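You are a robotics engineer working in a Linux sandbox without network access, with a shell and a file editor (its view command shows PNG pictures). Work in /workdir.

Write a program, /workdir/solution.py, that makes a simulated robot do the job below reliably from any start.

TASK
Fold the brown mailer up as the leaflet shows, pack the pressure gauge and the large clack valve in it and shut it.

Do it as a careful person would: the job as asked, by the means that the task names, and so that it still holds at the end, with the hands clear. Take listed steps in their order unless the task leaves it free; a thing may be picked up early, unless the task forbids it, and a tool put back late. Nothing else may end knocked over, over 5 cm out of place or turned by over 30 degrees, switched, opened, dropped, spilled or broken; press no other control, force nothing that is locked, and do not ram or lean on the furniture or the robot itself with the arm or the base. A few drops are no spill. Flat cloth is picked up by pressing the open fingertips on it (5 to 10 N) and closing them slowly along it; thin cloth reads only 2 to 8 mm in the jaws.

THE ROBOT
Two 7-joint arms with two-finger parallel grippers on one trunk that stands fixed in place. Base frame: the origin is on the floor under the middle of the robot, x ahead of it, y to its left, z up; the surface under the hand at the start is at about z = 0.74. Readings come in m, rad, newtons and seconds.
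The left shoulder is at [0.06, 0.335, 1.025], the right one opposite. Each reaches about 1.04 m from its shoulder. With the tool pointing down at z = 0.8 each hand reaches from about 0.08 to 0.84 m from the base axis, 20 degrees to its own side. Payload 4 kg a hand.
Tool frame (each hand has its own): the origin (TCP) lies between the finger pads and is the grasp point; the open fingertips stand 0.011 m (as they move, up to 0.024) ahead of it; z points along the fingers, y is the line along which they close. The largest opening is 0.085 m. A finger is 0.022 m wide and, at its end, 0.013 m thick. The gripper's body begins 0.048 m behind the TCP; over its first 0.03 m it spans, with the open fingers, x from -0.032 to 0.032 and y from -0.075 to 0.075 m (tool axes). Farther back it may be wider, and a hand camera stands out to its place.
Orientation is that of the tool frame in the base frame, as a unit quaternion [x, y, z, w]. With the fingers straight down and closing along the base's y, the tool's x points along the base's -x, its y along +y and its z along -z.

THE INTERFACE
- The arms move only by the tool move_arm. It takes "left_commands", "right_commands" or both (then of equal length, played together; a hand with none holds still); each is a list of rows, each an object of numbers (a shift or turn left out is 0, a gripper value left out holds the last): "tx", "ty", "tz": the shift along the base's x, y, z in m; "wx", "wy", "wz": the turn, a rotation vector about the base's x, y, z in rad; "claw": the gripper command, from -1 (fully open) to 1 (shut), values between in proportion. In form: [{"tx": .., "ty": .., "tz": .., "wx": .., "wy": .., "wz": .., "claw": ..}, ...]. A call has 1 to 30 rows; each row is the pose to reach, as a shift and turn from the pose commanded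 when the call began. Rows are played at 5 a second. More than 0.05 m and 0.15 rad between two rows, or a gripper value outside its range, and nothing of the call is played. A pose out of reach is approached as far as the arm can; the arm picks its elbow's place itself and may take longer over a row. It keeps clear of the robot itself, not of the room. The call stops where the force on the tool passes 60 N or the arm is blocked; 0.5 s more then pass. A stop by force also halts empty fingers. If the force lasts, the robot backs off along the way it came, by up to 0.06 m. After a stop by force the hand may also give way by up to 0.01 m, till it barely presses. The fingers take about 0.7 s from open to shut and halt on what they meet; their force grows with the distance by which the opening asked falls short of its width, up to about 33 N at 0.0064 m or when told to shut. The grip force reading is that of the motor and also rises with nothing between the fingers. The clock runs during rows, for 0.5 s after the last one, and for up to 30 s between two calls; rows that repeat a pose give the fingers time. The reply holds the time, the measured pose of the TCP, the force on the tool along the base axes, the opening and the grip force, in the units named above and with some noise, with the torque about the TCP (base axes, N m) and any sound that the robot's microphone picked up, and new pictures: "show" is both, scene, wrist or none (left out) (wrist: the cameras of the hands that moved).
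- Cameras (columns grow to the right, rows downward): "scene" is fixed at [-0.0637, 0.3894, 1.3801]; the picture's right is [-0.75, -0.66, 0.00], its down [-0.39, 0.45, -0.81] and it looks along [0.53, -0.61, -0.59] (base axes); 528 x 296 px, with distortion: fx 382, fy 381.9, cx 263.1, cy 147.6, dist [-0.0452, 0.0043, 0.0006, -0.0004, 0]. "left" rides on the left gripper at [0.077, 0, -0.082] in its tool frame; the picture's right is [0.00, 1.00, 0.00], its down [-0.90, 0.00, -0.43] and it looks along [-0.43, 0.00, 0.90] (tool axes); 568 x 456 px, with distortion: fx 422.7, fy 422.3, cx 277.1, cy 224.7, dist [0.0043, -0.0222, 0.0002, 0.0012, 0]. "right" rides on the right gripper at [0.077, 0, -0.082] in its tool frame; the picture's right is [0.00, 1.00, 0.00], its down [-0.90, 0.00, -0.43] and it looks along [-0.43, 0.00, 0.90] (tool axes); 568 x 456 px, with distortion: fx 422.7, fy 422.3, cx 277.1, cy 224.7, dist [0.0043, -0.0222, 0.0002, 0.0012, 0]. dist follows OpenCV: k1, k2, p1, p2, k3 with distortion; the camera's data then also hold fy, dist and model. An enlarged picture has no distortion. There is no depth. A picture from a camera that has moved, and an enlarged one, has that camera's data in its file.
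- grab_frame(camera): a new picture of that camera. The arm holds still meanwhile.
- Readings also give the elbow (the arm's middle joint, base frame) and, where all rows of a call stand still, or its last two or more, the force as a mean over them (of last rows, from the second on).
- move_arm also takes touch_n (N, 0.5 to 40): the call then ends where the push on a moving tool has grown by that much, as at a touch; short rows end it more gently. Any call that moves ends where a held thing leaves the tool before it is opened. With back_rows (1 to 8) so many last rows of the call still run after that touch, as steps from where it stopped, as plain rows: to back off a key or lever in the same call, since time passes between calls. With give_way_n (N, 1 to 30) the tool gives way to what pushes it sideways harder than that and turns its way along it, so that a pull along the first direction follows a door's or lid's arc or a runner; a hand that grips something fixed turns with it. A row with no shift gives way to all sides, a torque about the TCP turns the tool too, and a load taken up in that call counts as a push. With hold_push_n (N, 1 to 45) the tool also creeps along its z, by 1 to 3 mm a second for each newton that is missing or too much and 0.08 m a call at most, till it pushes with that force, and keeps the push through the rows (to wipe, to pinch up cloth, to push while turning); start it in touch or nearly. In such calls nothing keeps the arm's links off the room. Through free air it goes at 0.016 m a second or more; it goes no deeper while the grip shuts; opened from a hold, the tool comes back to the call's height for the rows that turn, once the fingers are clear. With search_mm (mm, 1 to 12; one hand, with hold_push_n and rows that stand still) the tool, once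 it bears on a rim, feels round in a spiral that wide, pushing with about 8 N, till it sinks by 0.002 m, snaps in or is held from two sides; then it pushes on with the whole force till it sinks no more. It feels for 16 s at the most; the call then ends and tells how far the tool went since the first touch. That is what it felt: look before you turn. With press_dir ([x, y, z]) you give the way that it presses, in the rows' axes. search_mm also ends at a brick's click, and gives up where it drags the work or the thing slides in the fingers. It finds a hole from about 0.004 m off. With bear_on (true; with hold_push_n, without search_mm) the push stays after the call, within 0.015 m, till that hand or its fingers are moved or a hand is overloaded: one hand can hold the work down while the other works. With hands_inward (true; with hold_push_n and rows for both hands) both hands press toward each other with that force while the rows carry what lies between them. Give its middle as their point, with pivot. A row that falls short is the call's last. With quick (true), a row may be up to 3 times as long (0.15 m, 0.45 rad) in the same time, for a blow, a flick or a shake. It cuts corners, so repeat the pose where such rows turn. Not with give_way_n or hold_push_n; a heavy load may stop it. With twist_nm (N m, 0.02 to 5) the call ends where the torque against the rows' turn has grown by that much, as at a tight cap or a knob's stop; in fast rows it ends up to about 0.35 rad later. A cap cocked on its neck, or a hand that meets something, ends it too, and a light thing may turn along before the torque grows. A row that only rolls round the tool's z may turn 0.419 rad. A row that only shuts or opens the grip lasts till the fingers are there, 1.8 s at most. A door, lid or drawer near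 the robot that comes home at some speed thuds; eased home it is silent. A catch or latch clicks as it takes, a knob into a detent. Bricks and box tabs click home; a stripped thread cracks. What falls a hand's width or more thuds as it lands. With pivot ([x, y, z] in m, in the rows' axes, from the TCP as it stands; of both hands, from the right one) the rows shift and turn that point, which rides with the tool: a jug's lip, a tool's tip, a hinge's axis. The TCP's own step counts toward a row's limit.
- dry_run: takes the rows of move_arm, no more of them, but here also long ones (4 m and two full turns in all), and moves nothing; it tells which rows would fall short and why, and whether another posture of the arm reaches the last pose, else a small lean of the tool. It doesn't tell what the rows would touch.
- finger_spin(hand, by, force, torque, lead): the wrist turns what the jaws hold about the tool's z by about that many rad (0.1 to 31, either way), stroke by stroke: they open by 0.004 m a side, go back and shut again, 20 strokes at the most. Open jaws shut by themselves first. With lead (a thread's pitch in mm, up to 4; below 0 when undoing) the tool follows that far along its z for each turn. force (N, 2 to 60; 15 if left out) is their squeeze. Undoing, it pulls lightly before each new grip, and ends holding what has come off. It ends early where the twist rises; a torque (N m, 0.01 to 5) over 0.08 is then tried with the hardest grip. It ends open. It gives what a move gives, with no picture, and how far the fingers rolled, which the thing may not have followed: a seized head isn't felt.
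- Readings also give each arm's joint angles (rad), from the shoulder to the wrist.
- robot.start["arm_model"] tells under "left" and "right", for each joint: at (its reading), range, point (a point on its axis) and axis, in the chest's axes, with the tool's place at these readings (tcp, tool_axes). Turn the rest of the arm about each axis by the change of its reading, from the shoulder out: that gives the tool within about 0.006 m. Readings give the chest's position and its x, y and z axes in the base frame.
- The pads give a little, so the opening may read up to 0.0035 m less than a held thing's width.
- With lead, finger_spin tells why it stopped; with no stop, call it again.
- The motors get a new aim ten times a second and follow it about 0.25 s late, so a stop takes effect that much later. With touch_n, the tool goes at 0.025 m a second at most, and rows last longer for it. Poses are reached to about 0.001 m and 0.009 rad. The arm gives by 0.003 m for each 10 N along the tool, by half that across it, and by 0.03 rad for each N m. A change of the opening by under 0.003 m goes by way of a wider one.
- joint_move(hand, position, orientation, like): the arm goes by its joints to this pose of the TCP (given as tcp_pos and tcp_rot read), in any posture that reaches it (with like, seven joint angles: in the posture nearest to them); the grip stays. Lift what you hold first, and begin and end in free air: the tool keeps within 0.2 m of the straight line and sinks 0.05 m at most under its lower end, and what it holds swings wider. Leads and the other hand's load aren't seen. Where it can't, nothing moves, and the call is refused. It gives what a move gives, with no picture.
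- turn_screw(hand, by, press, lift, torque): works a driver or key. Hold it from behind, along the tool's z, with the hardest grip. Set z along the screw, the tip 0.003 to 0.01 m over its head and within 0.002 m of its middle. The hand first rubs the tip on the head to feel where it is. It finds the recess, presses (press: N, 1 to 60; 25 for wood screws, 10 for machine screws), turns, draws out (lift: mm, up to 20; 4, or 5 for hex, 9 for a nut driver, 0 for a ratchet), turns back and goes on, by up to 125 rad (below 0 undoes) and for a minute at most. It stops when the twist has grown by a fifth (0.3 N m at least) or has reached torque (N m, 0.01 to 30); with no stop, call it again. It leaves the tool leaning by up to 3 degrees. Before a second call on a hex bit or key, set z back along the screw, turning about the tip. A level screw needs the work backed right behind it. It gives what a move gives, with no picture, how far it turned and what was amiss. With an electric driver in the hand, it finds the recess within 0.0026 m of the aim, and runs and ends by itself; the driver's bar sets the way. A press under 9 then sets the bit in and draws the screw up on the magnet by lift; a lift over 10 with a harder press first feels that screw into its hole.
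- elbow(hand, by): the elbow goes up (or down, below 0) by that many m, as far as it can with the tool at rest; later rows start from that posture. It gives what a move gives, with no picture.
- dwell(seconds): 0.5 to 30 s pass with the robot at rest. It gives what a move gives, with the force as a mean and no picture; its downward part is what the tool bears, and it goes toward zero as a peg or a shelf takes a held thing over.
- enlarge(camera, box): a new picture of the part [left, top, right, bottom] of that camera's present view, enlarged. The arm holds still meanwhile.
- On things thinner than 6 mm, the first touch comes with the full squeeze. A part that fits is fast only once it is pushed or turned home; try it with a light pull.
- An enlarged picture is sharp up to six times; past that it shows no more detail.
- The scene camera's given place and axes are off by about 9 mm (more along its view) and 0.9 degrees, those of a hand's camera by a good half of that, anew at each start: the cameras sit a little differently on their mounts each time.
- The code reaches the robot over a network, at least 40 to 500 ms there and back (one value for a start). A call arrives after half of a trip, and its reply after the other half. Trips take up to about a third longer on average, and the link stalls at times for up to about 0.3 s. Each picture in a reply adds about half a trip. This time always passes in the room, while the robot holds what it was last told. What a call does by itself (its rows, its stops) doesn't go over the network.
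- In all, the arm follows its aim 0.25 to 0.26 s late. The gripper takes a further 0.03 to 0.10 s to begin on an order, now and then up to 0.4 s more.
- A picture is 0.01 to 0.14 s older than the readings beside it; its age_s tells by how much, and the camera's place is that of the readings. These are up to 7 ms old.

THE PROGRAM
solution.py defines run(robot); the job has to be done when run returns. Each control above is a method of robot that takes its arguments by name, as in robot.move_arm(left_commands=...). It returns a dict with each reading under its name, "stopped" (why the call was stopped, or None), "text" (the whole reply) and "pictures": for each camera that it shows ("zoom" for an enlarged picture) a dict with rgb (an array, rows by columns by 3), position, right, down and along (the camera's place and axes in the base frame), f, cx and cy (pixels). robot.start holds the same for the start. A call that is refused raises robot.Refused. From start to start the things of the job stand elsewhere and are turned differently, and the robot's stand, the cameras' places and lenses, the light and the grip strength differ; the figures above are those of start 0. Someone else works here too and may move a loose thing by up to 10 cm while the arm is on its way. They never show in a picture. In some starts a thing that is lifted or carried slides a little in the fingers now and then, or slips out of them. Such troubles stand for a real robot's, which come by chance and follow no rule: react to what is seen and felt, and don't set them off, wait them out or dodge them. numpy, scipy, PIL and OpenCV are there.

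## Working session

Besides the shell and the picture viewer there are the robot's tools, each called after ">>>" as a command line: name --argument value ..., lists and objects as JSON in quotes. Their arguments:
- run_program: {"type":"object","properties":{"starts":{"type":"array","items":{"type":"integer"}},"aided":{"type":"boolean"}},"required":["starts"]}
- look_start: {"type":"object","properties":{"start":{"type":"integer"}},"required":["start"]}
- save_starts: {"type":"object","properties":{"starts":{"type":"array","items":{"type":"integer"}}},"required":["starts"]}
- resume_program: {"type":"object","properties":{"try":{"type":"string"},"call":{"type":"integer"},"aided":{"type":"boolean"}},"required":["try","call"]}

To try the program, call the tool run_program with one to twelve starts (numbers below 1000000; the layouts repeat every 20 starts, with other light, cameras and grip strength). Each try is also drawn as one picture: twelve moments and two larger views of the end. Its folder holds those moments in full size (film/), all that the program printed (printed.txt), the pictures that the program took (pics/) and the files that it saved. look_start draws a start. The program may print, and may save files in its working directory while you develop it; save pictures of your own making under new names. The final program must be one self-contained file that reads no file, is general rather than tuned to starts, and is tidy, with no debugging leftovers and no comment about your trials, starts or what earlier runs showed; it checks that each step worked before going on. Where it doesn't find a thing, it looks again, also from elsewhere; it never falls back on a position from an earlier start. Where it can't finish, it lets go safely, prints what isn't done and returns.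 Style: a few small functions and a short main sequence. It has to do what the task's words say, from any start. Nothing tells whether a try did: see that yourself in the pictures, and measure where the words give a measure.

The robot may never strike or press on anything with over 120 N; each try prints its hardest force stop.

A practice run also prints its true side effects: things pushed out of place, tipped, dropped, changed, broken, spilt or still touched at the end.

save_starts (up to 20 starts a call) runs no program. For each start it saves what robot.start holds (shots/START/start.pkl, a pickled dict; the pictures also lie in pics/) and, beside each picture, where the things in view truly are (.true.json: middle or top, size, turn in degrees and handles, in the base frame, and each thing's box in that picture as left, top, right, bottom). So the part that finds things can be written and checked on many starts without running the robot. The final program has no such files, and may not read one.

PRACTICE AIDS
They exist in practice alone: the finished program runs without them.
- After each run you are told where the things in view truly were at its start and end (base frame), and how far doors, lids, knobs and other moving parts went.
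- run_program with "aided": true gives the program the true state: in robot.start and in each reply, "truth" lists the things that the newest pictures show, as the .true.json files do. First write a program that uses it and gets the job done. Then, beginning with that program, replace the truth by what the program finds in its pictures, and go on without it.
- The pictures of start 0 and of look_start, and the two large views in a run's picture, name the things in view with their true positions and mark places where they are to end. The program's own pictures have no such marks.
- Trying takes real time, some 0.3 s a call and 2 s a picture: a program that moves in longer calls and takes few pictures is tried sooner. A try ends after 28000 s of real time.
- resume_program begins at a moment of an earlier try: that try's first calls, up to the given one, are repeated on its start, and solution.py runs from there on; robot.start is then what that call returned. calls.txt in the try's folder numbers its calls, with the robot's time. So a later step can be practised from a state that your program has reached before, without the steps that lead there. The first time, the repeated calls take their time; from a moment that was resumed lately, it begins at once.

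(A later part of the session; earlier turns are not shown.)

>>> run_program --starts '[10]' --aided true

```text
start 10: the program ran to its end; ended at 215 s after 82 calls; force stops 0; side effects: none; picture: runs/041_start10/film.png
truly, at the start (base frame, m): brown mailer middle [0.492, -0.15, 0.741], turned -96.0 degrees; pressure gauge middle [0.338, 0.173, 0.748], turned 37.0 degrees; brown mailer inside top [0.496, -0.151, 0.743], turned -96.0 degrees; large clack valve middle [0.559, 0.204, 0.749], turned -147.0 degrees; brown mailer back wall middle [0.574, -0.158, 0.741], turned to -0.0 degrees (shut 90.0, open 0.0); whistle bowl middle [0.577, 0.395, 0.799], turned -90.0 degrees; brown mailer right outer wall middle [0.481, -0.264, 0.741], turned to -0.0 degrees (shut 90.0, open 0.0); brown mailer right back ear middle [0.562, -0.26, 0.741], turned to 0.0 degrees (shut 90.0, open 0.0); whistle disc middle [0.509, 0.393, 0.758], turned -90.0 degrees; brown mailer front wall middle [0.411, -0.142, 0.741], turned to 0.0 degrees (shut 90.0, open 0.0); brown mailer right wall top middle [0.478, -0.298, 0.741], turned to -0.0 degrees (shut 90.0, open 0.0); brown mailer right front ear middle [0.402, -0.244, 0.741], turned to -0.0 degrees (shut 90.0, open 0.0); brown mailer right inner wall middle [0.474, -0.33, 0.741], turned to -0.0 degrees (shut 90.0, open 0.0); brown mailer left inner wall middle [0.51, 0.03, 0.741], turned to -0.0 degrees (shut 90.0, open 0.0); brown mailer lid middle [0.654, -0.166, 0.741], turned to -0.0 degrees (shut 90.0, open 0.0); brown mailer right lid wing middle [0.645, -0.26, 0.741], turned to 0.0 degrees (shut 90.0, open 0.0)
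truly, at the end (base frame, m): brown mailer middle [0.41, -0.117, 0.741], turned -87.0 degrees; pressure gauge middle [0.338, 0.173, 0.748], turned 37.0 degrees; brown mailer inside top [0.414, -0.117, 0.743], turned -87.0 degrees; large clack valve middle [0.559, 0.204, 0.749], turned -147.0 degrees; brown mailer right inner wall middle [0.418, -0.262, 0.808], turned to 40.2 degrees (shut 90.0, open 0.0); brown mailer left inner wall middle [0.403, 0.027, 0.808], turned to 43.8 degrees (shut 90.0, open 0.0); brown mailer left wall top middle [0.403, 0.02, 0.777], turned to 3.2 degrees (shut 90.0, open 0.0); brown mailer right wall top middle [0.417, -0.254, 0.777], turned to 5.5 degrees (shut 90.0, open 0.0); brown mailer left outer wall middle [0.405, -0.008, 0.758], turned to 33.4 degrees (shut 90.0, open 0.0); brown mailer right outer wall middle [0.416, -0.226, 0.758], turned to 33.2 degrees (shut 90.0, open 0.0); brown mailer left front ear middle [0.365, -0.035, 0.777], turned to 78.1 degrees (shut 90.0, open 0.0); brown mailer right front ear middle [0.373, -0.203, 0.777], turned to 78.4 degrees (shut 90.0, open 0.0); brown mailer right back ear middle [0.454, -0.2, 0.776], turned to 77.4 degrees (shut 90.0, open 0.0); brown mailer left back ear middle [0.445, -0.031, 0.776], turned to 78.9 degrees (shut 90.0, open 0.0); brown mailer left lid wing middle [0.489, -0.019, 0.848], turned to 0.4 degrees (shut 90.0, open 0.0); brown mailer right lid wing middle [0.498, -0.207, 0.848], turned to 0.3 degrees (shut 90.0, open 0.0)
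truly, parts that move: brown mailer back wall turns from 90 (shut) to 0 (open) degrees: -0 at the start, -0 to 137.2 on the way, 76.8 at the end; brown mailer right outer wall turns from 90 (shut) to 0 (open) degrees: -0 at the start, -0.2 to 69.2 on the way, 33.2 at the end; brown mailer right back ear turns from 90 (shut) to 0 (open) degrees: 0 at the start, -3.5 to 136.3 on the way, 77.4 at the end; brown mailer front wall turns from 90 (shut) to 0 (open) degrees: 0 at the start, -0.1 to 134.6 on the way, 77 at the end; brown mailer right wall top turns from 90 (shut) to 0 (open) degrees: -0 at the start, -0 to 17.2 on the way, 5.5 at the end; brown mailer right front ear turns from 90 (shut) to 0 (open) degrees: -0 at the start, -1.1 to 137.8 on the way, 78.4 at the end; brown mailer right inner wall turns from 90 (shut) to 0 (open) degrees: -0 at the start, -0 to 70.7 on the way, 40.2 at the end; brown mailer left inner wall turns from 90 (shut) to 0 (open) degrees: -0 at the start, -0 to 73.3 on the way, 43.8 at the end
ed: stopped in row 1 (right hand): the force on the tool changed by as much as 
   frame 408.6 -117.4 -87.5 n5
#30 ear t164 c60 l -63,-23,14.9 f -0.9,0.2,0.5 | B=74 F=77 lbe=-11 lfe=137 rbe=77 rfe=68 rt=2 box -0,0,-0/0/0
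#31 off t167 c61 l -174,-25,69.4 f 0.2,0.3,-0.1 | B=74 F=77 lbe=-11 lfe=78 rbe=77 rfe=68 rt=2 box -0,0,-0/0/0
#32 ear t176 c63 l -63,23,15.1 f -0.1,0.0,-0.1 | B=77 F=77 lbe=139 lfe=78 rbe=77 rfe=68 rt=2 box -0,-1,-0/0/0
#33 off t178 c64 l -174,24,70.2 f -0.2,-0.7,0.7 | B=77 F=77 lbe=79 lfe=66 rbe=77 rfe=68 rt=2 box -0,-1,-0/0/0
   frame 408.6 -117.2 -87.2 n5
   pads -212.6,0.3 gap 85.2 | 212.6,0.7 gap 85.7 |
#34 edge t188 c70 l -169,1,-10.5 f -8.8,-0.9,3.0 r 169,-1,-9.8 f 8.7,-0.6,0.6 | B=77 F=77 lbe=79 lfe=66 rbe=77 rfe=68 box -0,0,1/0/0
   pads -192.6,46.1 gap 85.2 | 192.9,47.5 gap 85.7 |
#35 lift t192 c71 l -149,-0,36.3 f -5.5,-0.6,3.0 r 149,-0,37.2 f 4.6,-0.5,3.0 | B=77 F=77 lbe=79 lfe=66 li=32 lt=15 rbe=77 rfe=68 ri=31 rt=17 box -0,0,-0/0/0
   pads -210.1,1.9 gap 85.2 | 210.6,1.5 gap 85.0 |
#36 released t194 c72 l -167,0,-7.9 f -2.5,0.0,-0.6 r 167,0,-8.1 f 2.2,0.4,0.3 | B=77 F=77 lbe=79 lfe=66 li=12 rbe=77 rfe=68 ri=11 rt=4 box 1,0,1/0/0
   pads -197.0,26.9 gap 85.2 | 196.3,25.9 gap 85.0 |
#37 50 t198 c74 l -154,1,17.1 f -4.3,-0.2,2.3 r 153,-0,16.0 f 4.4,-1.0,1.6 | B=77 F=77 lbe=79 lfe=66 li=29 lt=12 rbe=77 rfe=68 ri=28 rt=14 box 1,0,-0/0/0
   pads -151.4,29.8 gap 2.9 | 151.7,29.8 gap 3.2 |
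#38 pinch t202 c75 l -150,-0,29.8 f -3.8,-0.3,1.3 r 150,-0,29.8 f 4.7,-0.2,0.3 | B=77 F=77 lbe=78 lfe=66 li=73 lo=7 lt=10 rbe=77 rfe=68 ri=71 ro=7 rt=13 box -0,1,-0/0/0
   pads -107.3,84.1 gap 2.9 | 108.9,83.6 gap 3.2 |
#39 link t206 c76 l -106,-0,84.1 f -3.2,-0.0,4.9 r 107,0,83.6 f 3.5,-0.8,6.8 | B=77 F=77 lbe=82 lfe=80 li=20 lo=70 rbe=82 rfe=80 ri=19 ro=69 rt=3 box 1,1,-0/0/0
   pads -137.6,61.7 gap 2.9 | 138.4,62.0 gap 3.2 |
#40 back t208 c77 l -136,-0,61.7 f -4.6,1.7,3.2 r 137,0,62.0 f 4.3,-1.4,3.8 | B=77 F=77 lbe=79 lfe=78 li=50 lo=37 lt=4 rbe=78 rfe=78 ri=47 ro=38 rt=7 box 1,1,-0/0/0
   pads -180.8,125.4 gap 60.4 | 182.5,124.6 gap 60.3 |
#41 open t212 c78 l -150,-0,121.7 f -0.3,-0.3,-0.7 r 152,-0,120.7 f -1.3,0.3,0.3 | B=77 F=77 lbe=79 lfe=78 li=44 lo=33 lt=3 rbe=77 rfe=78 ri=40 ro=33 rt=6 box -0,1,-0/0/0
   pads -222.7,29.3 gap 60.4 | 222.6,29.6 gap 60.3 |
#42 outside t215 c79 l -194,-0,40.3 f -0.3,0.1,-0.5 r 194,0,40.6 f 0.3,-0.1,-0.5 | B=77 F=77 lbe=79 lfe=78 li=44 lo=33 lt=3 rbe=77 rfe=78 ri=40 ro=33 rt=6 box -0,1,-0/0/0
[ 0.2 -0.7  1.2]
```

```bash
cd /workdir; grep -v frame runs/041*/printed.txt | cut -c1-170 | head -40; tail -3 runs/041*/calls.txt
```

```text
   stopped: stopped in row 1 (left hand): the force on the tool changed by as much as w
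#0 hold t15 c7 l -21,84,0.4 f -0.8,1.2,36.8 |  box 1,0,1/-0/0
#1 edge t22 c10 r -23,-112,-1.1 f -0.1,-12.7,2.1 |  box 0,0,1/-0/0
#2 lifted t25 c11 r -22,-104,49.4 f 1.2,-9.4,1.8 | B=15 F=9 lo=2 box 0,2,14/-0/15
#3 lifted t28 c12 r -22,-79,96.7 f 0.5,-9.0,5.2 | B=33 F=12 lo=4 box 1,8,28/-0/33
#4 lifted t31 c13 r -23,-31,122.3 f 0.3,-3.8,1.8 | B=55 F=12 lfe=-6 lo=4 ro=3 box -0,23,43/-0/56
#5 released t34 c14 r -21,-110,52.9 f 0.3,0.1,-0.3 | B=18 lo=4 ro=3 box 0,2,16/-0/18
#6 free t36 c16 l -33,89,80.9 f -0.2,0.2,0.0 r -21,-121,52.7 f 0.3,-1.2,0.7 | B=18 ro=3 box -1,2,17/-0/18
   stopped: stopped in row 1 (left hand): the force on the tool changed by as much as w
#7 hold t42 c19 l -22,24,0.2 f -0.1,2.4,38.4 | B=18 box 1,-3,-0/-0/0
#8 edge t46 c22 r -22,-112,-0.6 f -0.1,-15.8,3.5 | B=18 box 0,-0,-0/-0/0
#9 lifted t48 c23 r -22,-110,16.8 f -1.0,-15.6,0.0 | B=18 F=16 box 0,-0,-0/-0/0
#10 lifted t49 c24 r -22,-100,36.1 f 0.3,-14.5,6.3 | B=18 F=37 box 0,-0,-0/-0/0
#11 released t51 c25 r -21,-113,14.5 f -0.9,0.0,-0.2 | B=18 F=13 box 0,1,-0/-0/0
#12 edge t54 c27 r -23,-111,1.6 f -1.1,-4.1,0.3 | B=18 F=13 box 0,1,-0/-0/0
#13 45 t56 c28 r -22,-100,29.8 f -0.4,-3.5,-1.0 | B=18 F=38 box 0,1,-0/-0/0
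#14 122 t58 c29 r 20,-31,38.4 f 0.7,-4.3,-0.4 | B=18 F=121 box 0,1,-0/-0/0
   stopped: stopped in row 1 (right hand): the force on the tool changed by as much as 
#15 stop t70 c30 r 20,-23,32.9 f 1.0,-3.7,1.4 | B=18 F=134 box 0,1,-0/-0/0
#16 off t73 c31 r 20,-84,90.0 f 0.4,0.6,-0.3 | B=18 F=78 box 0,1,-0/-0/0
   stopped: stopped in row 1 (left hand): the force on the tool changed by as much as w
#17 behind t91 c38 r -40,256,34.5 f 0.4,0.4,-0.6 | B=19 F=78 lt=2 box 0,0,1/0/0
#18 to 33 t93 c39 r -41,227,93.5 f -0.4,1.8,1.0 | B=33 F=78 L=3 lt=2 box 0,0,1/0/0
#19 to 50 t96 c40 r -40,189,141.9 f 1.0,1.0,0.1 | B=45 F=78 L=7 T=2 lt=2 box 0,0,1/0/0
#20 to 70 t98 c41 r -41,124,185.6 f 0.3,1.2,1.1 | B=62 F=78 L=10 T=3 lbe=-3 lt=2 box 0,0,1/0/0
#21 to 90 t100 c42 r -40,51,204.1 f 0.3,-0.2,0.0 | B=83 F=78 L=10 T=3 lbe=-11 lt=2 box 0,0,1/0/0
#22 to 105 t103 c43 r -34,21,121.8 f 0.3,1.2,-0.1 | B=101 F=78 L=7 lbe=-18 lt=2 box 0,0,1/0/0
#23 to 128 t105 c44 r -25,19,46.8 f 0.0,1.0,3.3 | B=127 F=78 lbe=-24 lt=2 box 0,0,-0/0/0
   stopped: stopped in row 1 (right hand): the force on the tool changed by as much as 
#24 stop t117 c45 r -21,15,37.3 f 0.8,1.1,0.3 | B=137 F=78 lbe=-24 lt=2 rbe=-4 box 0,0,1/0/0
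#25 off t121 c46 r -39,169,262.4 f -0.1,0.3,-0.6 | B=78 F=78 lbe=-11 lt=2 box 0,0,1/0/0
#26 ear t134 c49 r 64,-23,15.7 f 0.3,1.0,0.8 | B=78 F=77 lbe=-11 lt=2 rfe=138 box -0,0,1/0/0
#27 off t136 c50 r 176,-26,71.5 f 0.2,0.3,0.4 | B=78 F=77 lbe=-11 lt=2 rfe=78 box -0,0,1/0/0
#28 ear t145 c52 r 64,22,16.4 f 0.4,-0.5,-0.6 | B=76 F=77 lbe=-11 lt=2 rbe=136 rfe=78 box -0,0,1/0/0
#29 off t147 c53 r 176,25,71.5 f 0.4,-0.1,0.2 | B=76 F=77 lbe=-11 lt=2 rbe=78 rfe=68 box -0,0,1/0/0
   stopped: stopped in row 1 (right hand): the force on the tool changed by as much as 
#30 ear t164 c60 l -63,-23,14.9 f -0.9,0.2,0.5 | B=74 F=77 lbe=-11 lfe=137 rbe=77 rfe=68 rt=2 box -0,0,-0/0/0
#31 off t167 c61 l -174,-25,69.4 f 0.2,0.3,-0.1 | B=74 F=77 lbe=-11 lfe=78 rbe=77 rfe=68 rt=2 box -0,0,-0/0/0
#32 ear t176 c63 l -63,23,15.1 f -0.1,0.0,-0.1 | B=77 F=77 lbe=139 lfe=78 rbe=77 rfe=68 rt=2 box -0,-1,-0/0/0
#33 off t178 c64 l -174,24,70.2 f -0.2,-0.7,0.7 | B=77 F=77 lbe=79 lfe=66 rbe=77 rfe=68 rt=2 box -0,-1,-0/0/0
80 208.0 s move_arm
81 212.3 s move_arm
82 215.0 s move_arm
```

```bash
cd /workdir && ls && wc -l dev/*.py
```

```text
__pycache__
dev
my
pics
runs
shots
solution.py
start0
  131 dev/base.py
  131 dev/base_old.py
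    7 dev/chk.py
  132 dev/core.py
   51 dev/dbg.py
   12 dev/e1.py
   40 dev/e2.py
   18 dev/e3.py
   24 dev/e4.py
   18 dev/e5.py
   26 dev/f1.py
   10 dev/f10.py
   18 dev/f11.py
   12 dev/f2.py
   14 dev/f3.py
    4 dev/f4.py
    5 dev/f5.py
   13 dev/f6.py
   14 dev/f7.py
   10 dev/f8.py
   20 dev/f9.py
   87 dev/geo.py
   19 dev/hand_rect.py
   15 dev/sheet.py
  152 dev/steps.py
   14 dev/t1.py
   14 dev/t2.py
    8 dev/t3.py
   20 dev/util.py
   17 dev/view.py
 1056 total
```

```bash
cd /workdir && cat dev/core.py dev/dbg.py
```

```text
import numpy as np
from scipy.spatial.transform import Rotation as Rot

HANDS = ('left', 'right')
SIDE = {'left': -1, 'right': 1}
HAND = {-1: 'left', 1: 'right'}
SHOULDER = {'left': np.array([60., 335, 1025]), 'right': np.array([60., -335, 1025])}
DOWN = Rot.from_quat([0, 1, 0, 0])
UP = np.array([0., 0, 1])


def vec(*a):
    return np.array(a, float)


def unit(v):
    return np.asarray(v, float) / np.linalg.norm(v)


def turn(x=0., y=0., z=0.):
    return Rot.from_rotvec([x, y, z], degrees=True)


def sind(a):
    return np.sin(np.radians(a))


def cosd(a):
    return np.cos(np.radians(a))


def tool(spin=0., lx=0., ly=0.):
    """Tool axes in the box frame. Spin 0 closes along X with the camera in front; the wrist leans toward +X, +Y."""
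    return turn(-ly, lx) * turn(z=90 + spin) * DOWN


def tip(gap=0., x=0., y=0., back=0.):
    """A point at the fingers' ends, in tool axes."""
    return vec(x, y, 24 - 13 * (gap / 85) ** 2 - back)


def lean_and_spin(hand, R):
    """Splits an orientation into a lean and a spin that lies within the wrist's range."""
    z = -R.apply(UP)
    axis = np.cross(UP, z)
    lean = axis / max(np.linalg.norm(axis), 1e-9) * np.degrees(np.arccos(np.clip(z[2], -1, 1)))
    spin = (turn(*lean).inv() * R * DOWN.inv()).as_rotvec(degrees=True)[2]
    low = -40 if hand == 'left' else -320
    return vec(lean[0], lean[1], (spin - low) % 360 + low)


class Arms:
    """Moves points of the tools along paths given in a frame on the table (mm, degrees)."""

    def __init__(self, robot):
        self.robot, self.reply = robot, robot.start
        self.origin, self.axes = vec(0, 0, 740), turn(z=-90)
        self.aim = {h: self.measured(h) for h in HANDS}

    def set_frame(self, x, y, yaw):
        self.origin, self.axes = vec(x, y, self.origin[2]), turn(z=yaw)

    def measured(self, hand):
        return 1000 * vec(*self.reply[hand + '_tcp_pos']), Rot.from_quat(self.reply[hand + '_tcp_rot'])

    def gap(self, hand):
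        return 1000 * self.reply[hand + '_finger_gap']

    def force(self, hand):
        return self.axes.inv().apply(self.reply[hand + '_ft_force'])

    def where(self, hand, point=tip(), aimed=False):
        p, R = self.aim[hand] if aimed else self.measured(hand)
        return self.axes.inv().apply(p + R.apply(point) - self.origin), self.axes.inv() * R

    def steps(self, hand, poses, point, pace, gap=None):
        """Cuts a path into rows: poses of the TCP in the base frame."""
        p0, R0 = self.aim[hand]
        a, q0, rows = p0 + R0.apply(point), lean_and_spin(hand, R0), []
        for p, R in poses:
            b, q1 = self.origin + self.axes.apply(p), lean_and_spin(hand, self.axes * R)
            n = int(max(np.linalg.norm(b - a) / pace, np.linalg.norm(q1 - q0) / 8, 0.5)) + 1
            for k in np.arange(1, n + 1) / n:
                q = q0 + (q1 - q0) * k
                Rk = turn(q[0], q[1]) * turn(z=q[2]) * DOWN
                rows.append((a + (b - a) * k - Rk.apply(point), Rk, gap))
            a, q0 = b, q1
        return rows

    def play(self, rows, **options):
        """Plays rows for one or both hands; False if they were stopped or fell short."""
        count = max(map(len, rows.values()))
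        rows = {h: r + r[-1:] * (count - len(r)) for h, r in rows.items()}
        for first in range(0, count, 30):
            commands = {}
            for h in rows:
                p0, R0 = self.aim[h]
                commands[h + '_commands'] = [
                    dict(zip(('tx', 'ty', 'tz', 'wx', 'wy', 'wz', 'claw'),
                             map(float, [*(p - p0) / 1000, *(R * R0.inv()).as_rotvec(),
                                         *([] if gap is None else [np.clip(1 - gap / 42.5, -1, 1)])])))
                    for p, R, gap in rows[h][first:first + 30]]
            self.reply = self.robot.move_arm(**commands, **options)
            self.trace(commands, options)
            ok = not self.reply['stopped']
            for h in rows:
                self.aim[h] = rows[h][first:first + 30][-1][:2]
                ok = ok and ('hold_push_n' in options or 'out of reach' not in self.reply['text'])
            if not ok or 'hold_push_n' in options:
                self.aim.update({h: self.measured(h) for h in rows})
            if not ok:
                return False
        return True

    def trace(self, commands, options):
        pass

    def path(self, hand, poses, point=tip(), gap=None, pace=40., press=None, **options):
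        if press is not None:
            options.update(hold_push_n=float(np.linalg.norm(press)), press_dir=list(self.axes.apply(unit(press))))
        return self.play({hand: self.steps(hand, poses, point, pace, gap)}, **options)

    def go(self, hand, p, R=None, point=tip(), rest=0, **options):
        R = self.where(hand, aimed=True)[1] if R is None else R
        return self.path(hand, [(vec(*p), R)] * (1 + rest), point, **options)

    def shift(self, hand, d, **options):
        return self.go(hand, self.where(hand, aimed=True)[0] + d, **options)

    def settle(self, hand):
        """Takes the measured pose for the aim; a push leaves the two apart."""
        self.aim[hand] = self.measured(hand)

import pickle
np.set_printoptions(precision=1, suppress=True, linewidth=160)
SHORT={'front wall':'F','back wall':'B','lid':'L','tuck flap':'T'}
for sd in ('left','right'):
    for k,v in {'front ear':'fe','back ear':'be','outer wall':'o','wall top':'t','inner wall':'i','lid wing':'w'}.items(): SHORT[sd+' '+k]=sd[0]+v
class Dbg(Arms):
    def __init__(s,robot):
        super().__init__(robot); s.log=[]; s.A={}; s.bp=(np.zeros(3),0,0); s.calls=0; s.things={}; s.absorb()
    def absorb(s):
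        for x in s.reply.get('truth') or []:
            s.things[x['name']]=x
            if x['name'][13:] in SHORT: s.A[SHORT[x['name'][13:]]]=x['now']
    def trace(s,commands,options):
        s.calls+=1; s.absorb()
        extra=[l for l in s.reply['text'].split('\n') if l and not l.startswith(('time','left_','right_','chest','left joints','right joints','stopped in','hardest press','stops so far','pictures'))]
        if extra: print('   TEXT',' '.join(extra)[:230])
        if s.reply['stopped']: print('   stopped:',s.reply['stopped'][:75])
    def say(s,tag,h=None,point=tip(),keys=None):
        s.absorb()
        t='%s t%.0f c%d'%(tag,s.reply['time'],s.calls)
        for k in ([h] if h else HANDS):
            t+=' %s %.0f,%.0f,%.1f f %.1f,%.1f,%.1f'%(k[0],*s.where(k,point)[0],*s.force(k))
        x=s.things.get('brown mailer')
        if x: s.bp=(s.axes.inv().apply(1000*vec(*x['centre'])-s.origin)-[0,0,1.3],(x['yaw']-s.axes.as_euler('zyx',degrees=True)[0]+180)%360-180,x['tilt'])
        e=dict(n=len(s.log),tag=tag,A=dict(s.A),pos=s.bp[0],yaw=s.bp[1])
        for k in HANDS:
            p,R=s.where(k,vec(0,0,0)); e[k]=(p/1000,R.as_quat(),s.gap(k)/1000); e[k+'_q']=s.reply[k+'_joint angles']
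        s.log.append(e); pickle.dump(s.log,open('log.pkl','wb'))
        print('#%d'%e['n'],t,'|',' '.join('%s=%.0f'%(k,v) for k,v in sorted(s.A.items()) if (k in keys.split() if keys else abs(v)>1.5)),'box %.0f,%.0f,%.0f/%.0f/%d'%(*s.bp[0],s.bp[1],s.bp[2]))
    def true_frame(s):
        s.absorb()
        P={'front wall':(0,-51.5),'back wall':(0,51.5),'left outer wall':(-84,0),'right outer wall':(84,0)}
        A=[];B=[];yaw=None
        for x in s.reply['truth']:
            if x['name']=='brown mailer': A.append((0,0));B.append(x['centre'][:2]); yaw=x['yaw']
            n=x['name'][13:]
            if n in P: A+=[P[n]];B+=[x['pivot'][:2]]
            if n=='lid' and abs(s.A.get('B',0))<1: A+=[(0,112)];B+=[x['pivot'][:2]]
            for k,sg in (('left',-1),('right',1)):
                if n==k+' inner wall' and abs(s.A.get(k[0]+'o',0))<1: A+=[(sg*151,0)];B+=[x['pivot'][:2]]
        A=np.array(A)@[1,1j];B=1000*np.array(B)@[1,1j]
        r=np.sum((B-B.mean())*np.conj(A-A.mean()))+(1e4*np.exp(1j*np.radians(yaw)) if yaw is not None else 0); r/=abs(r); c=B.mean()-r*A.mean()
        s.set_frame(c.real,c.imag,np.degrees(np.angle(r))); print('   frame %.1f %.1f %.1f n%d'%(c.real,c.imag,np.degrees(np.angle(r)),len(A)))
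    def zoom(s,p=(0,0,40),half=160):
        c=s.scene if hasattr(s,'scene') else s.robot.grab_frame(camera='scene')['pictures']['scene']; s.scene=c
        d=(s.origin+s.axes.apply(p))/1000-c['position']; z=d@c['along']
        u,v=c['cx']+c['f']*(d@c['right'])/z,c['cy']+c['f']*(d@c['down'])/z; w=c['f']*half/1000/z; h=w*296/528
        u=np.clip(u,w,528-w); v=np.clip(v,h,296-h)
        return s.robot.enlarge(camera='scene',box=[int(u-w),int(v-h),int(u+w),int(v+h)])
    def joints(s,h): print('   q',h,np.round(s.reply[h+'_joint angles'],2).tolist())
```

```bash
cd /workdir && cat dev/steps.py dev/f11.py dev/f8.py dev/f9.py dev/mk.sh
```

```text
def both(g, poses, gaps={}, point=tip(), pace=40., **o):
    rows={h:g.steps(h,p,point,pace,gaps.get(h)) for h,p in poses.items()}
    return g.play(rows,**o)

def cage_move(g, goal):
    """goal: x,y,yaw in base frame"""
    x,y=g.origin[:2]; yaw=g.axes.as_euler('zyx',degrees=True)[0]
    pins={'right':vec(144,-70,0),'left':vec(-144,70,0)}
    R=turn(z=-90)*tool(0); spin={'right':turn(z=-30)*R,'left':turn(z=30)*R}
    def at(t,z):
        o=vec(x,y,0)+t*vec(goal[0]-x,goal[1]-y,0); a=turn(z=yaw+t*(goal[2]-yaw))
        return {h:(o+a.apply(pins[h])+[0,0,z],spin[h]) for h in HANDS}
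    g.set_frame(0,0,0)
    both(g,{h:[at(0,100)[h],at(0,15)[h]] for h in HANDS},{h:0 for h in HANDS})
    n=int(max(np.hypot(goal[0]-x,goal[1]-y)/15,abs(goal[2]-yaw)/5))+1
    both(g,{h:[at(0,0.5)[h]]*2+[at(t,0.5)[h] for t in np.arange(1,n+1)/n] for h in HANDS})
    both(g,{h:[at(1,100)[h]] for h in HANDS})

def hold_flap(g,s):
    h=HAND[s]; R=tool(-90*s,45*s); P=tip(85)
    g.path(h,[(vec(s*150,0,120),R),(vec(s*128,0,18),R)],P,gap=85)
    g.go(h,[s*128,0,4],R,P,touch_n=3)
    g.shift(h,[0,0,0],rest=5,press=[0,0,-35],bear_on=True)

def on_panel(hinge,out,r,a,under=1.5):
    """point on the outer face of a panel r from its hinge, raised by a"""
    out=vec(*out)
    return vec(*hinge)+[0,0,1.5]+r*(out*cosd(a)+UP*sind(a))+under*(out*sind(a)-UP*cosd(a))

def bear(g,h,n,comp):
    d=g.axes.inv().apply(SHOULDER[h]-g.measured(h)[0])*[1,1,0]
    d=unit(d)*comp-UP
    g.shift(h,[0,0,0],rest=5,press=n*unit(d),bear_on=True)

def hold_floor(g,x,y,ly=0,n=38):
    h='left'; R=tool(0,-32,ly); P=tip(y=7.5)
    g.path(h,[(vec(x-30,y,110),R),(vec(x,y,14),R)],P,gap=0)
    g.go(h,[x,y,0],R,P,touch_n=3)
    bear(g,h,n,0.35); g.say('hold',h,P)

def arc(out,length,a):
    return length*(vec(*out)*cosd(a)+UP*sind(a))

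def lift_edge(g,h,edge,out,length,R,P,gap,push,top):
    out=vec(*out); edge=vec(*edge); start=edge+8*out
    g.path(h,[(start+60*UP,R),(start+8*UP,R)],P,gap=gap)
    g.path(h,[(start,R)]*2+[(edge+2*out,R)],P)
    g.shift(h,[0,0,0],rest=3,press=-push*out); g.say('edge',h,P)
    for a0 in range(0,top,18):
        a1=min(top,a0+18)
        p=g.where(h,P,True)[0]
        g.path(h,[(p+arc(out,length,a)-arc(out,length,a0),R) for a in np.linspace(a0,a1,7)[1:]],P,pace=7,press=-arc(out,push,a0+4)); g.say('lifted',h,P)
    p=g.where(h,P,True)[0]
    g.path(h,[(edge+arc(out,length+10,a)-length*out,R) for a in (top-8,top*0.6,top/3,top/3)],P,pace=25); g.settle(h); g.say('released',h,P)

def push_edge(g,h,edge,out,length,R,P,rest,push=4):
    out=vec(*out); edge=vec(*edge); low=max(2,length*sind(rest)-25)*UP
    g.path(h,[(edge+8*out+low+20*UP,R),(edge+8*out+low,R),(edge+2*out+low,R)],P,pace=25)
    g.shift(h,[0,0,0],rest=5,press=-push*out); g.say('edge',h,P)
    p=g.where(h,P,True)[0]
    g.path(h,[(p+arc(out,length,a)-arc(out,length,rest),R) for a in np.linspace(rest,45,8)[1:]],P,pace=10,press=-push*out); g.say('45',h,P)

def crease_back(g):
    lift_edge(g,'right',(-22,-112,0),(0,-1,0),163,tool(0),tip(x=-11),0,12,54)

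def front_wall(g):
    h='right'; R=tool(0); P=tip(x=-11); X=-22
    lift_edge(g,h,(X,-112,0),(0,-1,0),60,R,P,0,16,36)
    push_edge(g,h,(X,-112,0),(0,-1,0),60,R,P,13)
    if g.A['F']<30: return False
    R=tool(0,15); X=20
    g.path(h,[(vec(X,-45,28),R),(on_panel((X,-51.5,0),(0,-1,0),42,122),R)],P,pace=12); g.say('122',h,P)
    g.go(h,on_panel((X,-51.5,0),(0,-1,0),42,150),R,P,touch_n=5); g.reply=g.robot.dwell(seconds=10); g.say('stop',h,P)
    g.path(h,[(on_panel((X,-51.5,0),(0,-1,0),42,110),R),(vec(X,-80,40),R),(vec(X,-85,90),R)],P,pace=15); g.say('off',h,P)
    return True

def back_wall(g):
    h='right'; R=tool(-180); P=tip(x=-11); X=-40; hinge=vec(X,51.5,1.5); out=(0,1,0)
    rest=g.A['B']
    g.path(h,[(vec(60,100,160),tool(-90)),(vec(X,272,130),R)],P)
    low=max(2,212*sind(rest)-34)
    g.path(h,[(vec(X,272,low),R),(hinge+arc(out,212,rest)*[1,1,0]+[0,3,low-1.5],R)],P); g.say('behind',h,P)
    def at(a):
        if a>90: return on_panel((X+(a-90)*0.4,51.5,0),out,np.interp(a,[90,97,105,115,122,130],[205,150,125,100,75,50]),a)
        return hinge+arc(out,211,a)-UP*np.interp(a,[rest,rest+10,88],[34,28,8])
    for lo,hi in ((rest,rest+15),(rest+17,50),(52,70),(72,90),(92,105),(107,128)):
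        g.path(h,[(at(a),R) for a in np.linspace(lo,hi,8)],P); g.say('to %d'%hi,h,P)
    g.go(h,at(148),R,P,touch_n=5); g.reply=g.robot.dwell(seconds=10); g.say('stop',h,P)
    g.path(h,[(at(a),R) for a in (128,122,115,105,97,90)]+[(vec(X,170,205),R),(vec(X,170,260),R)],P); g.say('off',h,P)
    return True

def leave(g,h,d,comp=0.35):
    away=g.axes.inv().apply(SHOULDER[h]-g.measured(h)[0])*[1,1,0]
    goal=g.where(h)[0]+45*unit(UP-comp*unit(away))
    if not g.go(h,goal,pace=15,rest=1): g.go(h,goal,pace=15,rest=1)
    g.settle(h)
    g.shift(h,d)

def ear(g,s,e):
    h=HAND[s]; R=tool(-90*s,45*s); r=35
    at=lambda a,r=r,z=15:(vec(s*(81.5+r*cosd(a)),e*(53-r*sind(a)),z),R)
    g.path(h,[(vec(s*170,e*90,70),R),(vec(s*112,e*85,15),R)]+[at(a) for a in np.arange(-30,121,10)]+[at(120)]*15,gap=0); g.say('ear',h)
    g.path(h,[at(a) for a in np.arange(110,40,-15)]+[(vec(s*140,e*25,30),R),(vec(s*175,e*25,70),R)]); g.say('off',h)

def jaws(g,keys,sides=(-1,1),pace=8.,**o):
    """keys: X,z of the outer pad's tip edge, lean, gap, Y, tilt; first key = where we are"""
    keys=np.array([(*k,0,0)[:6] for k in keys],float); path=[]
    for a,b in zip(keys,keys[1:]):
        n=int(np.max(abs(b-a)/[pace,pace,5,9,pace,5]))+1
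        path+=list(a+(b-a)*(np.arange(1,n+1)/n)[:,None])
    gap=keys[0][3]; rows={HAND[s]:[] for s in sides}
    for X,z,lean,want,y,tilt in path:
        if abs(want-gap)>=3.5 or want==0: gap=want
        for s in sides:
            R=tool(0,s*lean,-tilt); w=max(gap,3)
            p=vec(s*X,y,z)-R.apply(tip(w,y=-s*w/2))
            rows[HAND[s]].append((g.origin+g.axes.apply(p),g.axes*R,gap))
    return g.play(rows,**o)

def outer(g,s):
    h=HAND[s]; w=g.gap(h)
    return g.where(h,tip(w,y=-s*w/2))[0]

def tell(g,tag):
    print('   pads',*['%.1f,%.1f gap %.1f |'%(*outer(g,s)[[0,2]],g.gap(HAND[s])) for s in (-1,1)]); g.say(tag)

def vee(B,A):
    """key from the inner contact B and outer contact A"""
    d=vec(*A)-vec(*B)
    return (A[0],A[1],np.degrees(np.arctan2(-d[1],d[0])),np.hypot(*d))

def span(g): return np.mean([s*outer(g,s)[0] for s in (-1,1)])

def raise_sides(g):
    both(g,{HAND[s]:[(vec(s*178,0,100),tool(0,s*4))] for s in (-1,1)},{h:85 for h in HANDS},tip(85))
    jaws(g,[(220,95,4,85),(219,8,4,85)],pace=30)
    jaws(g,[(219,8,4,85),(219,0,4,85),(219,0,4,85),(213,0,4,85)])
    IN=dict(hold_push_n=9.,hands_inward=True)
    jaws(g,[(213,0,4,85)]*6,**IN); tell(g,'edge'); X=span(g)
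    jaws(g,[(X+62*(cosd(a)-1),62*sind(a),4,85) for a in np.linspace(0,48,15)],**IN); tell(g,'lift'); X=span(g)
    jaws(g,[(X,46,4,85),(208,38,4,85),(218,22,4,85),(219,4,4,85),(211,3,4,85)]); tell(g,'released')
    IN=dict(hold_push_n=6.,hands_inward=True)
    jaws(g,[(211,3,4,85)]*5,**IN); X=span(g)
    jaws(g,[(X,3,4,85)]+[(X+62*(cosd(a)-cosd(13)),62*(sind(a)-sind(13))*0.7+3,4,85) for a in np.linspace(13,50,9)[1:]],**IN); tell(g,'50')
    jaws(g,[(span(g),26,4,85),(152,30,0,85),(152,30,0,0),(152,30,0,0),(152,30,0,0)]); tell(g,'pinch')
    link=lambda a:(152+66*(cosd(a)-cosd(8)),29+66*(sind(a)-sind(8)),0,0)
    jaws(g,[link(a) for a in np.linspace(8,70,12)]+[link(70)]*5); tell(g,'link')
    jaws(g,[link(a) for a in np.linspace(70,38,5)]); tell(g,'back')
    X,z=link(38)[:2]
    jaws(g,[(X,z,0,0),(X+30,z+6,0,60),(X+30,z+6,0,60),(X+45,125,5,60)],pace=15); tell(g,'open')
    jaws(g,[(X+45,125,5,60),(235,110,25,60),(225,30,33,60)],pace=20); tell(g,'outside'); print(np.round(g.reply['right_elbow'],2))
def run(robot):
    g=Dbg(robot); g.true_frame()
    cage_move(g,(385,-100,-90)); g.true_frame()
    g.go('right',[100,-30,200],tool(0)); g.reply=robot.move_arm(right_commands=[{}],show='both'); g.true_frame()
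    hold_floor(g,-22,85); g.true_frame()
    crease_back(g)
    leave(g,'left',[-20,0,60]); g.say('free'); g.true_frame()
    hold_floor(g,-22,25); g.true_frame()
    if not front_wall(g): return
    leave(g,'left',[-70,0,110]); g.true_frame()
    hold_flap(g,-1); g.true_frame()
    if not back_wall(g): return
    g.path('right',[(vec(150,170,260),tool(-120,20)),(vec(220,0,150),tool(-90,45))]); g.true_frame()
    ear(g,1,-1); ear(g,1,1)
    hold_flap(g,1); leave(g,'left',[-30,0,40],0); g.true_frame()
    ear(g,-1,-1); ear(g,-1,1)
    leave(g,'right',[30,0,40],0); g.true_frame()
    raise_sides(g)
def run(robot):
    g=Dbg(robot); g.set_frame(394.9,-109.9,-87.3)
    jaws(g,[(152+60.5*(cosd(a)-1),30+60.5*sind(a),0,0) for a in (50,58,66,58,50)]); tell(g,'back')
    jaws(g,[(130,76,0,0),(160,82,0,60),(160,82,0,60),(185,130,5,60)],pace=15); tell(g,'open')
    jaws(g,[(185,130,5,60),(240,110,30,60),(225,22,48,60)],pace=20); tell(g,'outside'); g.joints('left'); g.joints('right')
    C=lambda phi,r=40:(80.5+r*cosd(phi),63.5+r*sind(phi))
    path=[(225,22,48,60),(150,24,48,60),(115,32,48,60),(86,44,48,60),vee(C(165),(86,44)),vee(C(180),(86,42)),vee(C(200),(86,36))]
    for i in range(len(path)-1):
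        jaws(g,path[i:i+2]+path[i+1:i+2]); tell(g,'k%d'%i)
    g.zoom()
def run(robot):
    g=Dbg(robot); g.true_frame()
    C=lambda phi,r=40:(80.5+r*cosd(phi),65+r*sind(phi))
    s=-1; R=tool(0,0,-20)
    path=[(*vee(C(202),(86,36)),9,0),(*vee(C(220),(86,34)),9,10),(86,27,4,30,9,20),(86,24,0,22,9,20)]
    jaws(g,path+path[-1:]*2,sides=(s,)); tell(g,'in')
    jaws(g,[(*vee(C(202),(86,36)),9,0),(100,60,20,46,9,0),(180,110,20,46,9,0)],sides=(1,),pace=12); tell(g,'right off'); g.true_frame()
    h='right'; P=tip(x=-11); X=25; hinge=vec(X,51.5,1.5); out=(0,1,0); Rb=tool(-180)
    g.path(h,[(vec(170,0,240),tool(-60)),(vec(120,150,250),tool(-140)),(vec(X,190,240),Rb),(vec(X,185,165),Rb)],P,gap=0); g.say('behind',h,P)
    g.path(h,[(hinge+arc(out,211,a)-UP*25,Rb) for a in (58,65,72,80,86)],P,pace=12); g.say('86',h,P)
    for a,r in ((90,140),(94,130),(98,130)):
        g.go(h,on_panel((X,51.5,0),out,r,a),Rb,P,pace=10); g.say('a%d'%a,h,P)
    g.path(h,[(vec(X,100,150),Rb),(vec(X,150,250),Rb),(vec(150,100,270),tool(-120)),(vec(150,-60,200),tool(-30)),(vec(40,-115,100),tool(0)),(vec(40,-110,35),tool(0))],P); g.say('front',h,P)
    g.go(h,[40,-70,35],tool(0),P,pace=12); g.go(h,[40,-48,35],tool(0),P,touch_n=12); g.say('pushed',h,P)
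    g.zoom()
    h='left'; g.true_frame(); y=g.where(h)[0][1]
    g.go(h,[s*80.7,y,22],R,gap=0,rest=4); tell(g,'pinch')
    for z in (18,14,10):
        g.go(h,[s*80.7,y,z],R,gap=0,rest=2,pace=2); tell(g,'z%d'%z)
    g.zoom()
#!/bin/bash
cd /workdir; cat dev/core.py dev/dbg.py "$@" > solution.py; python3 -m py_compile solution.py
```

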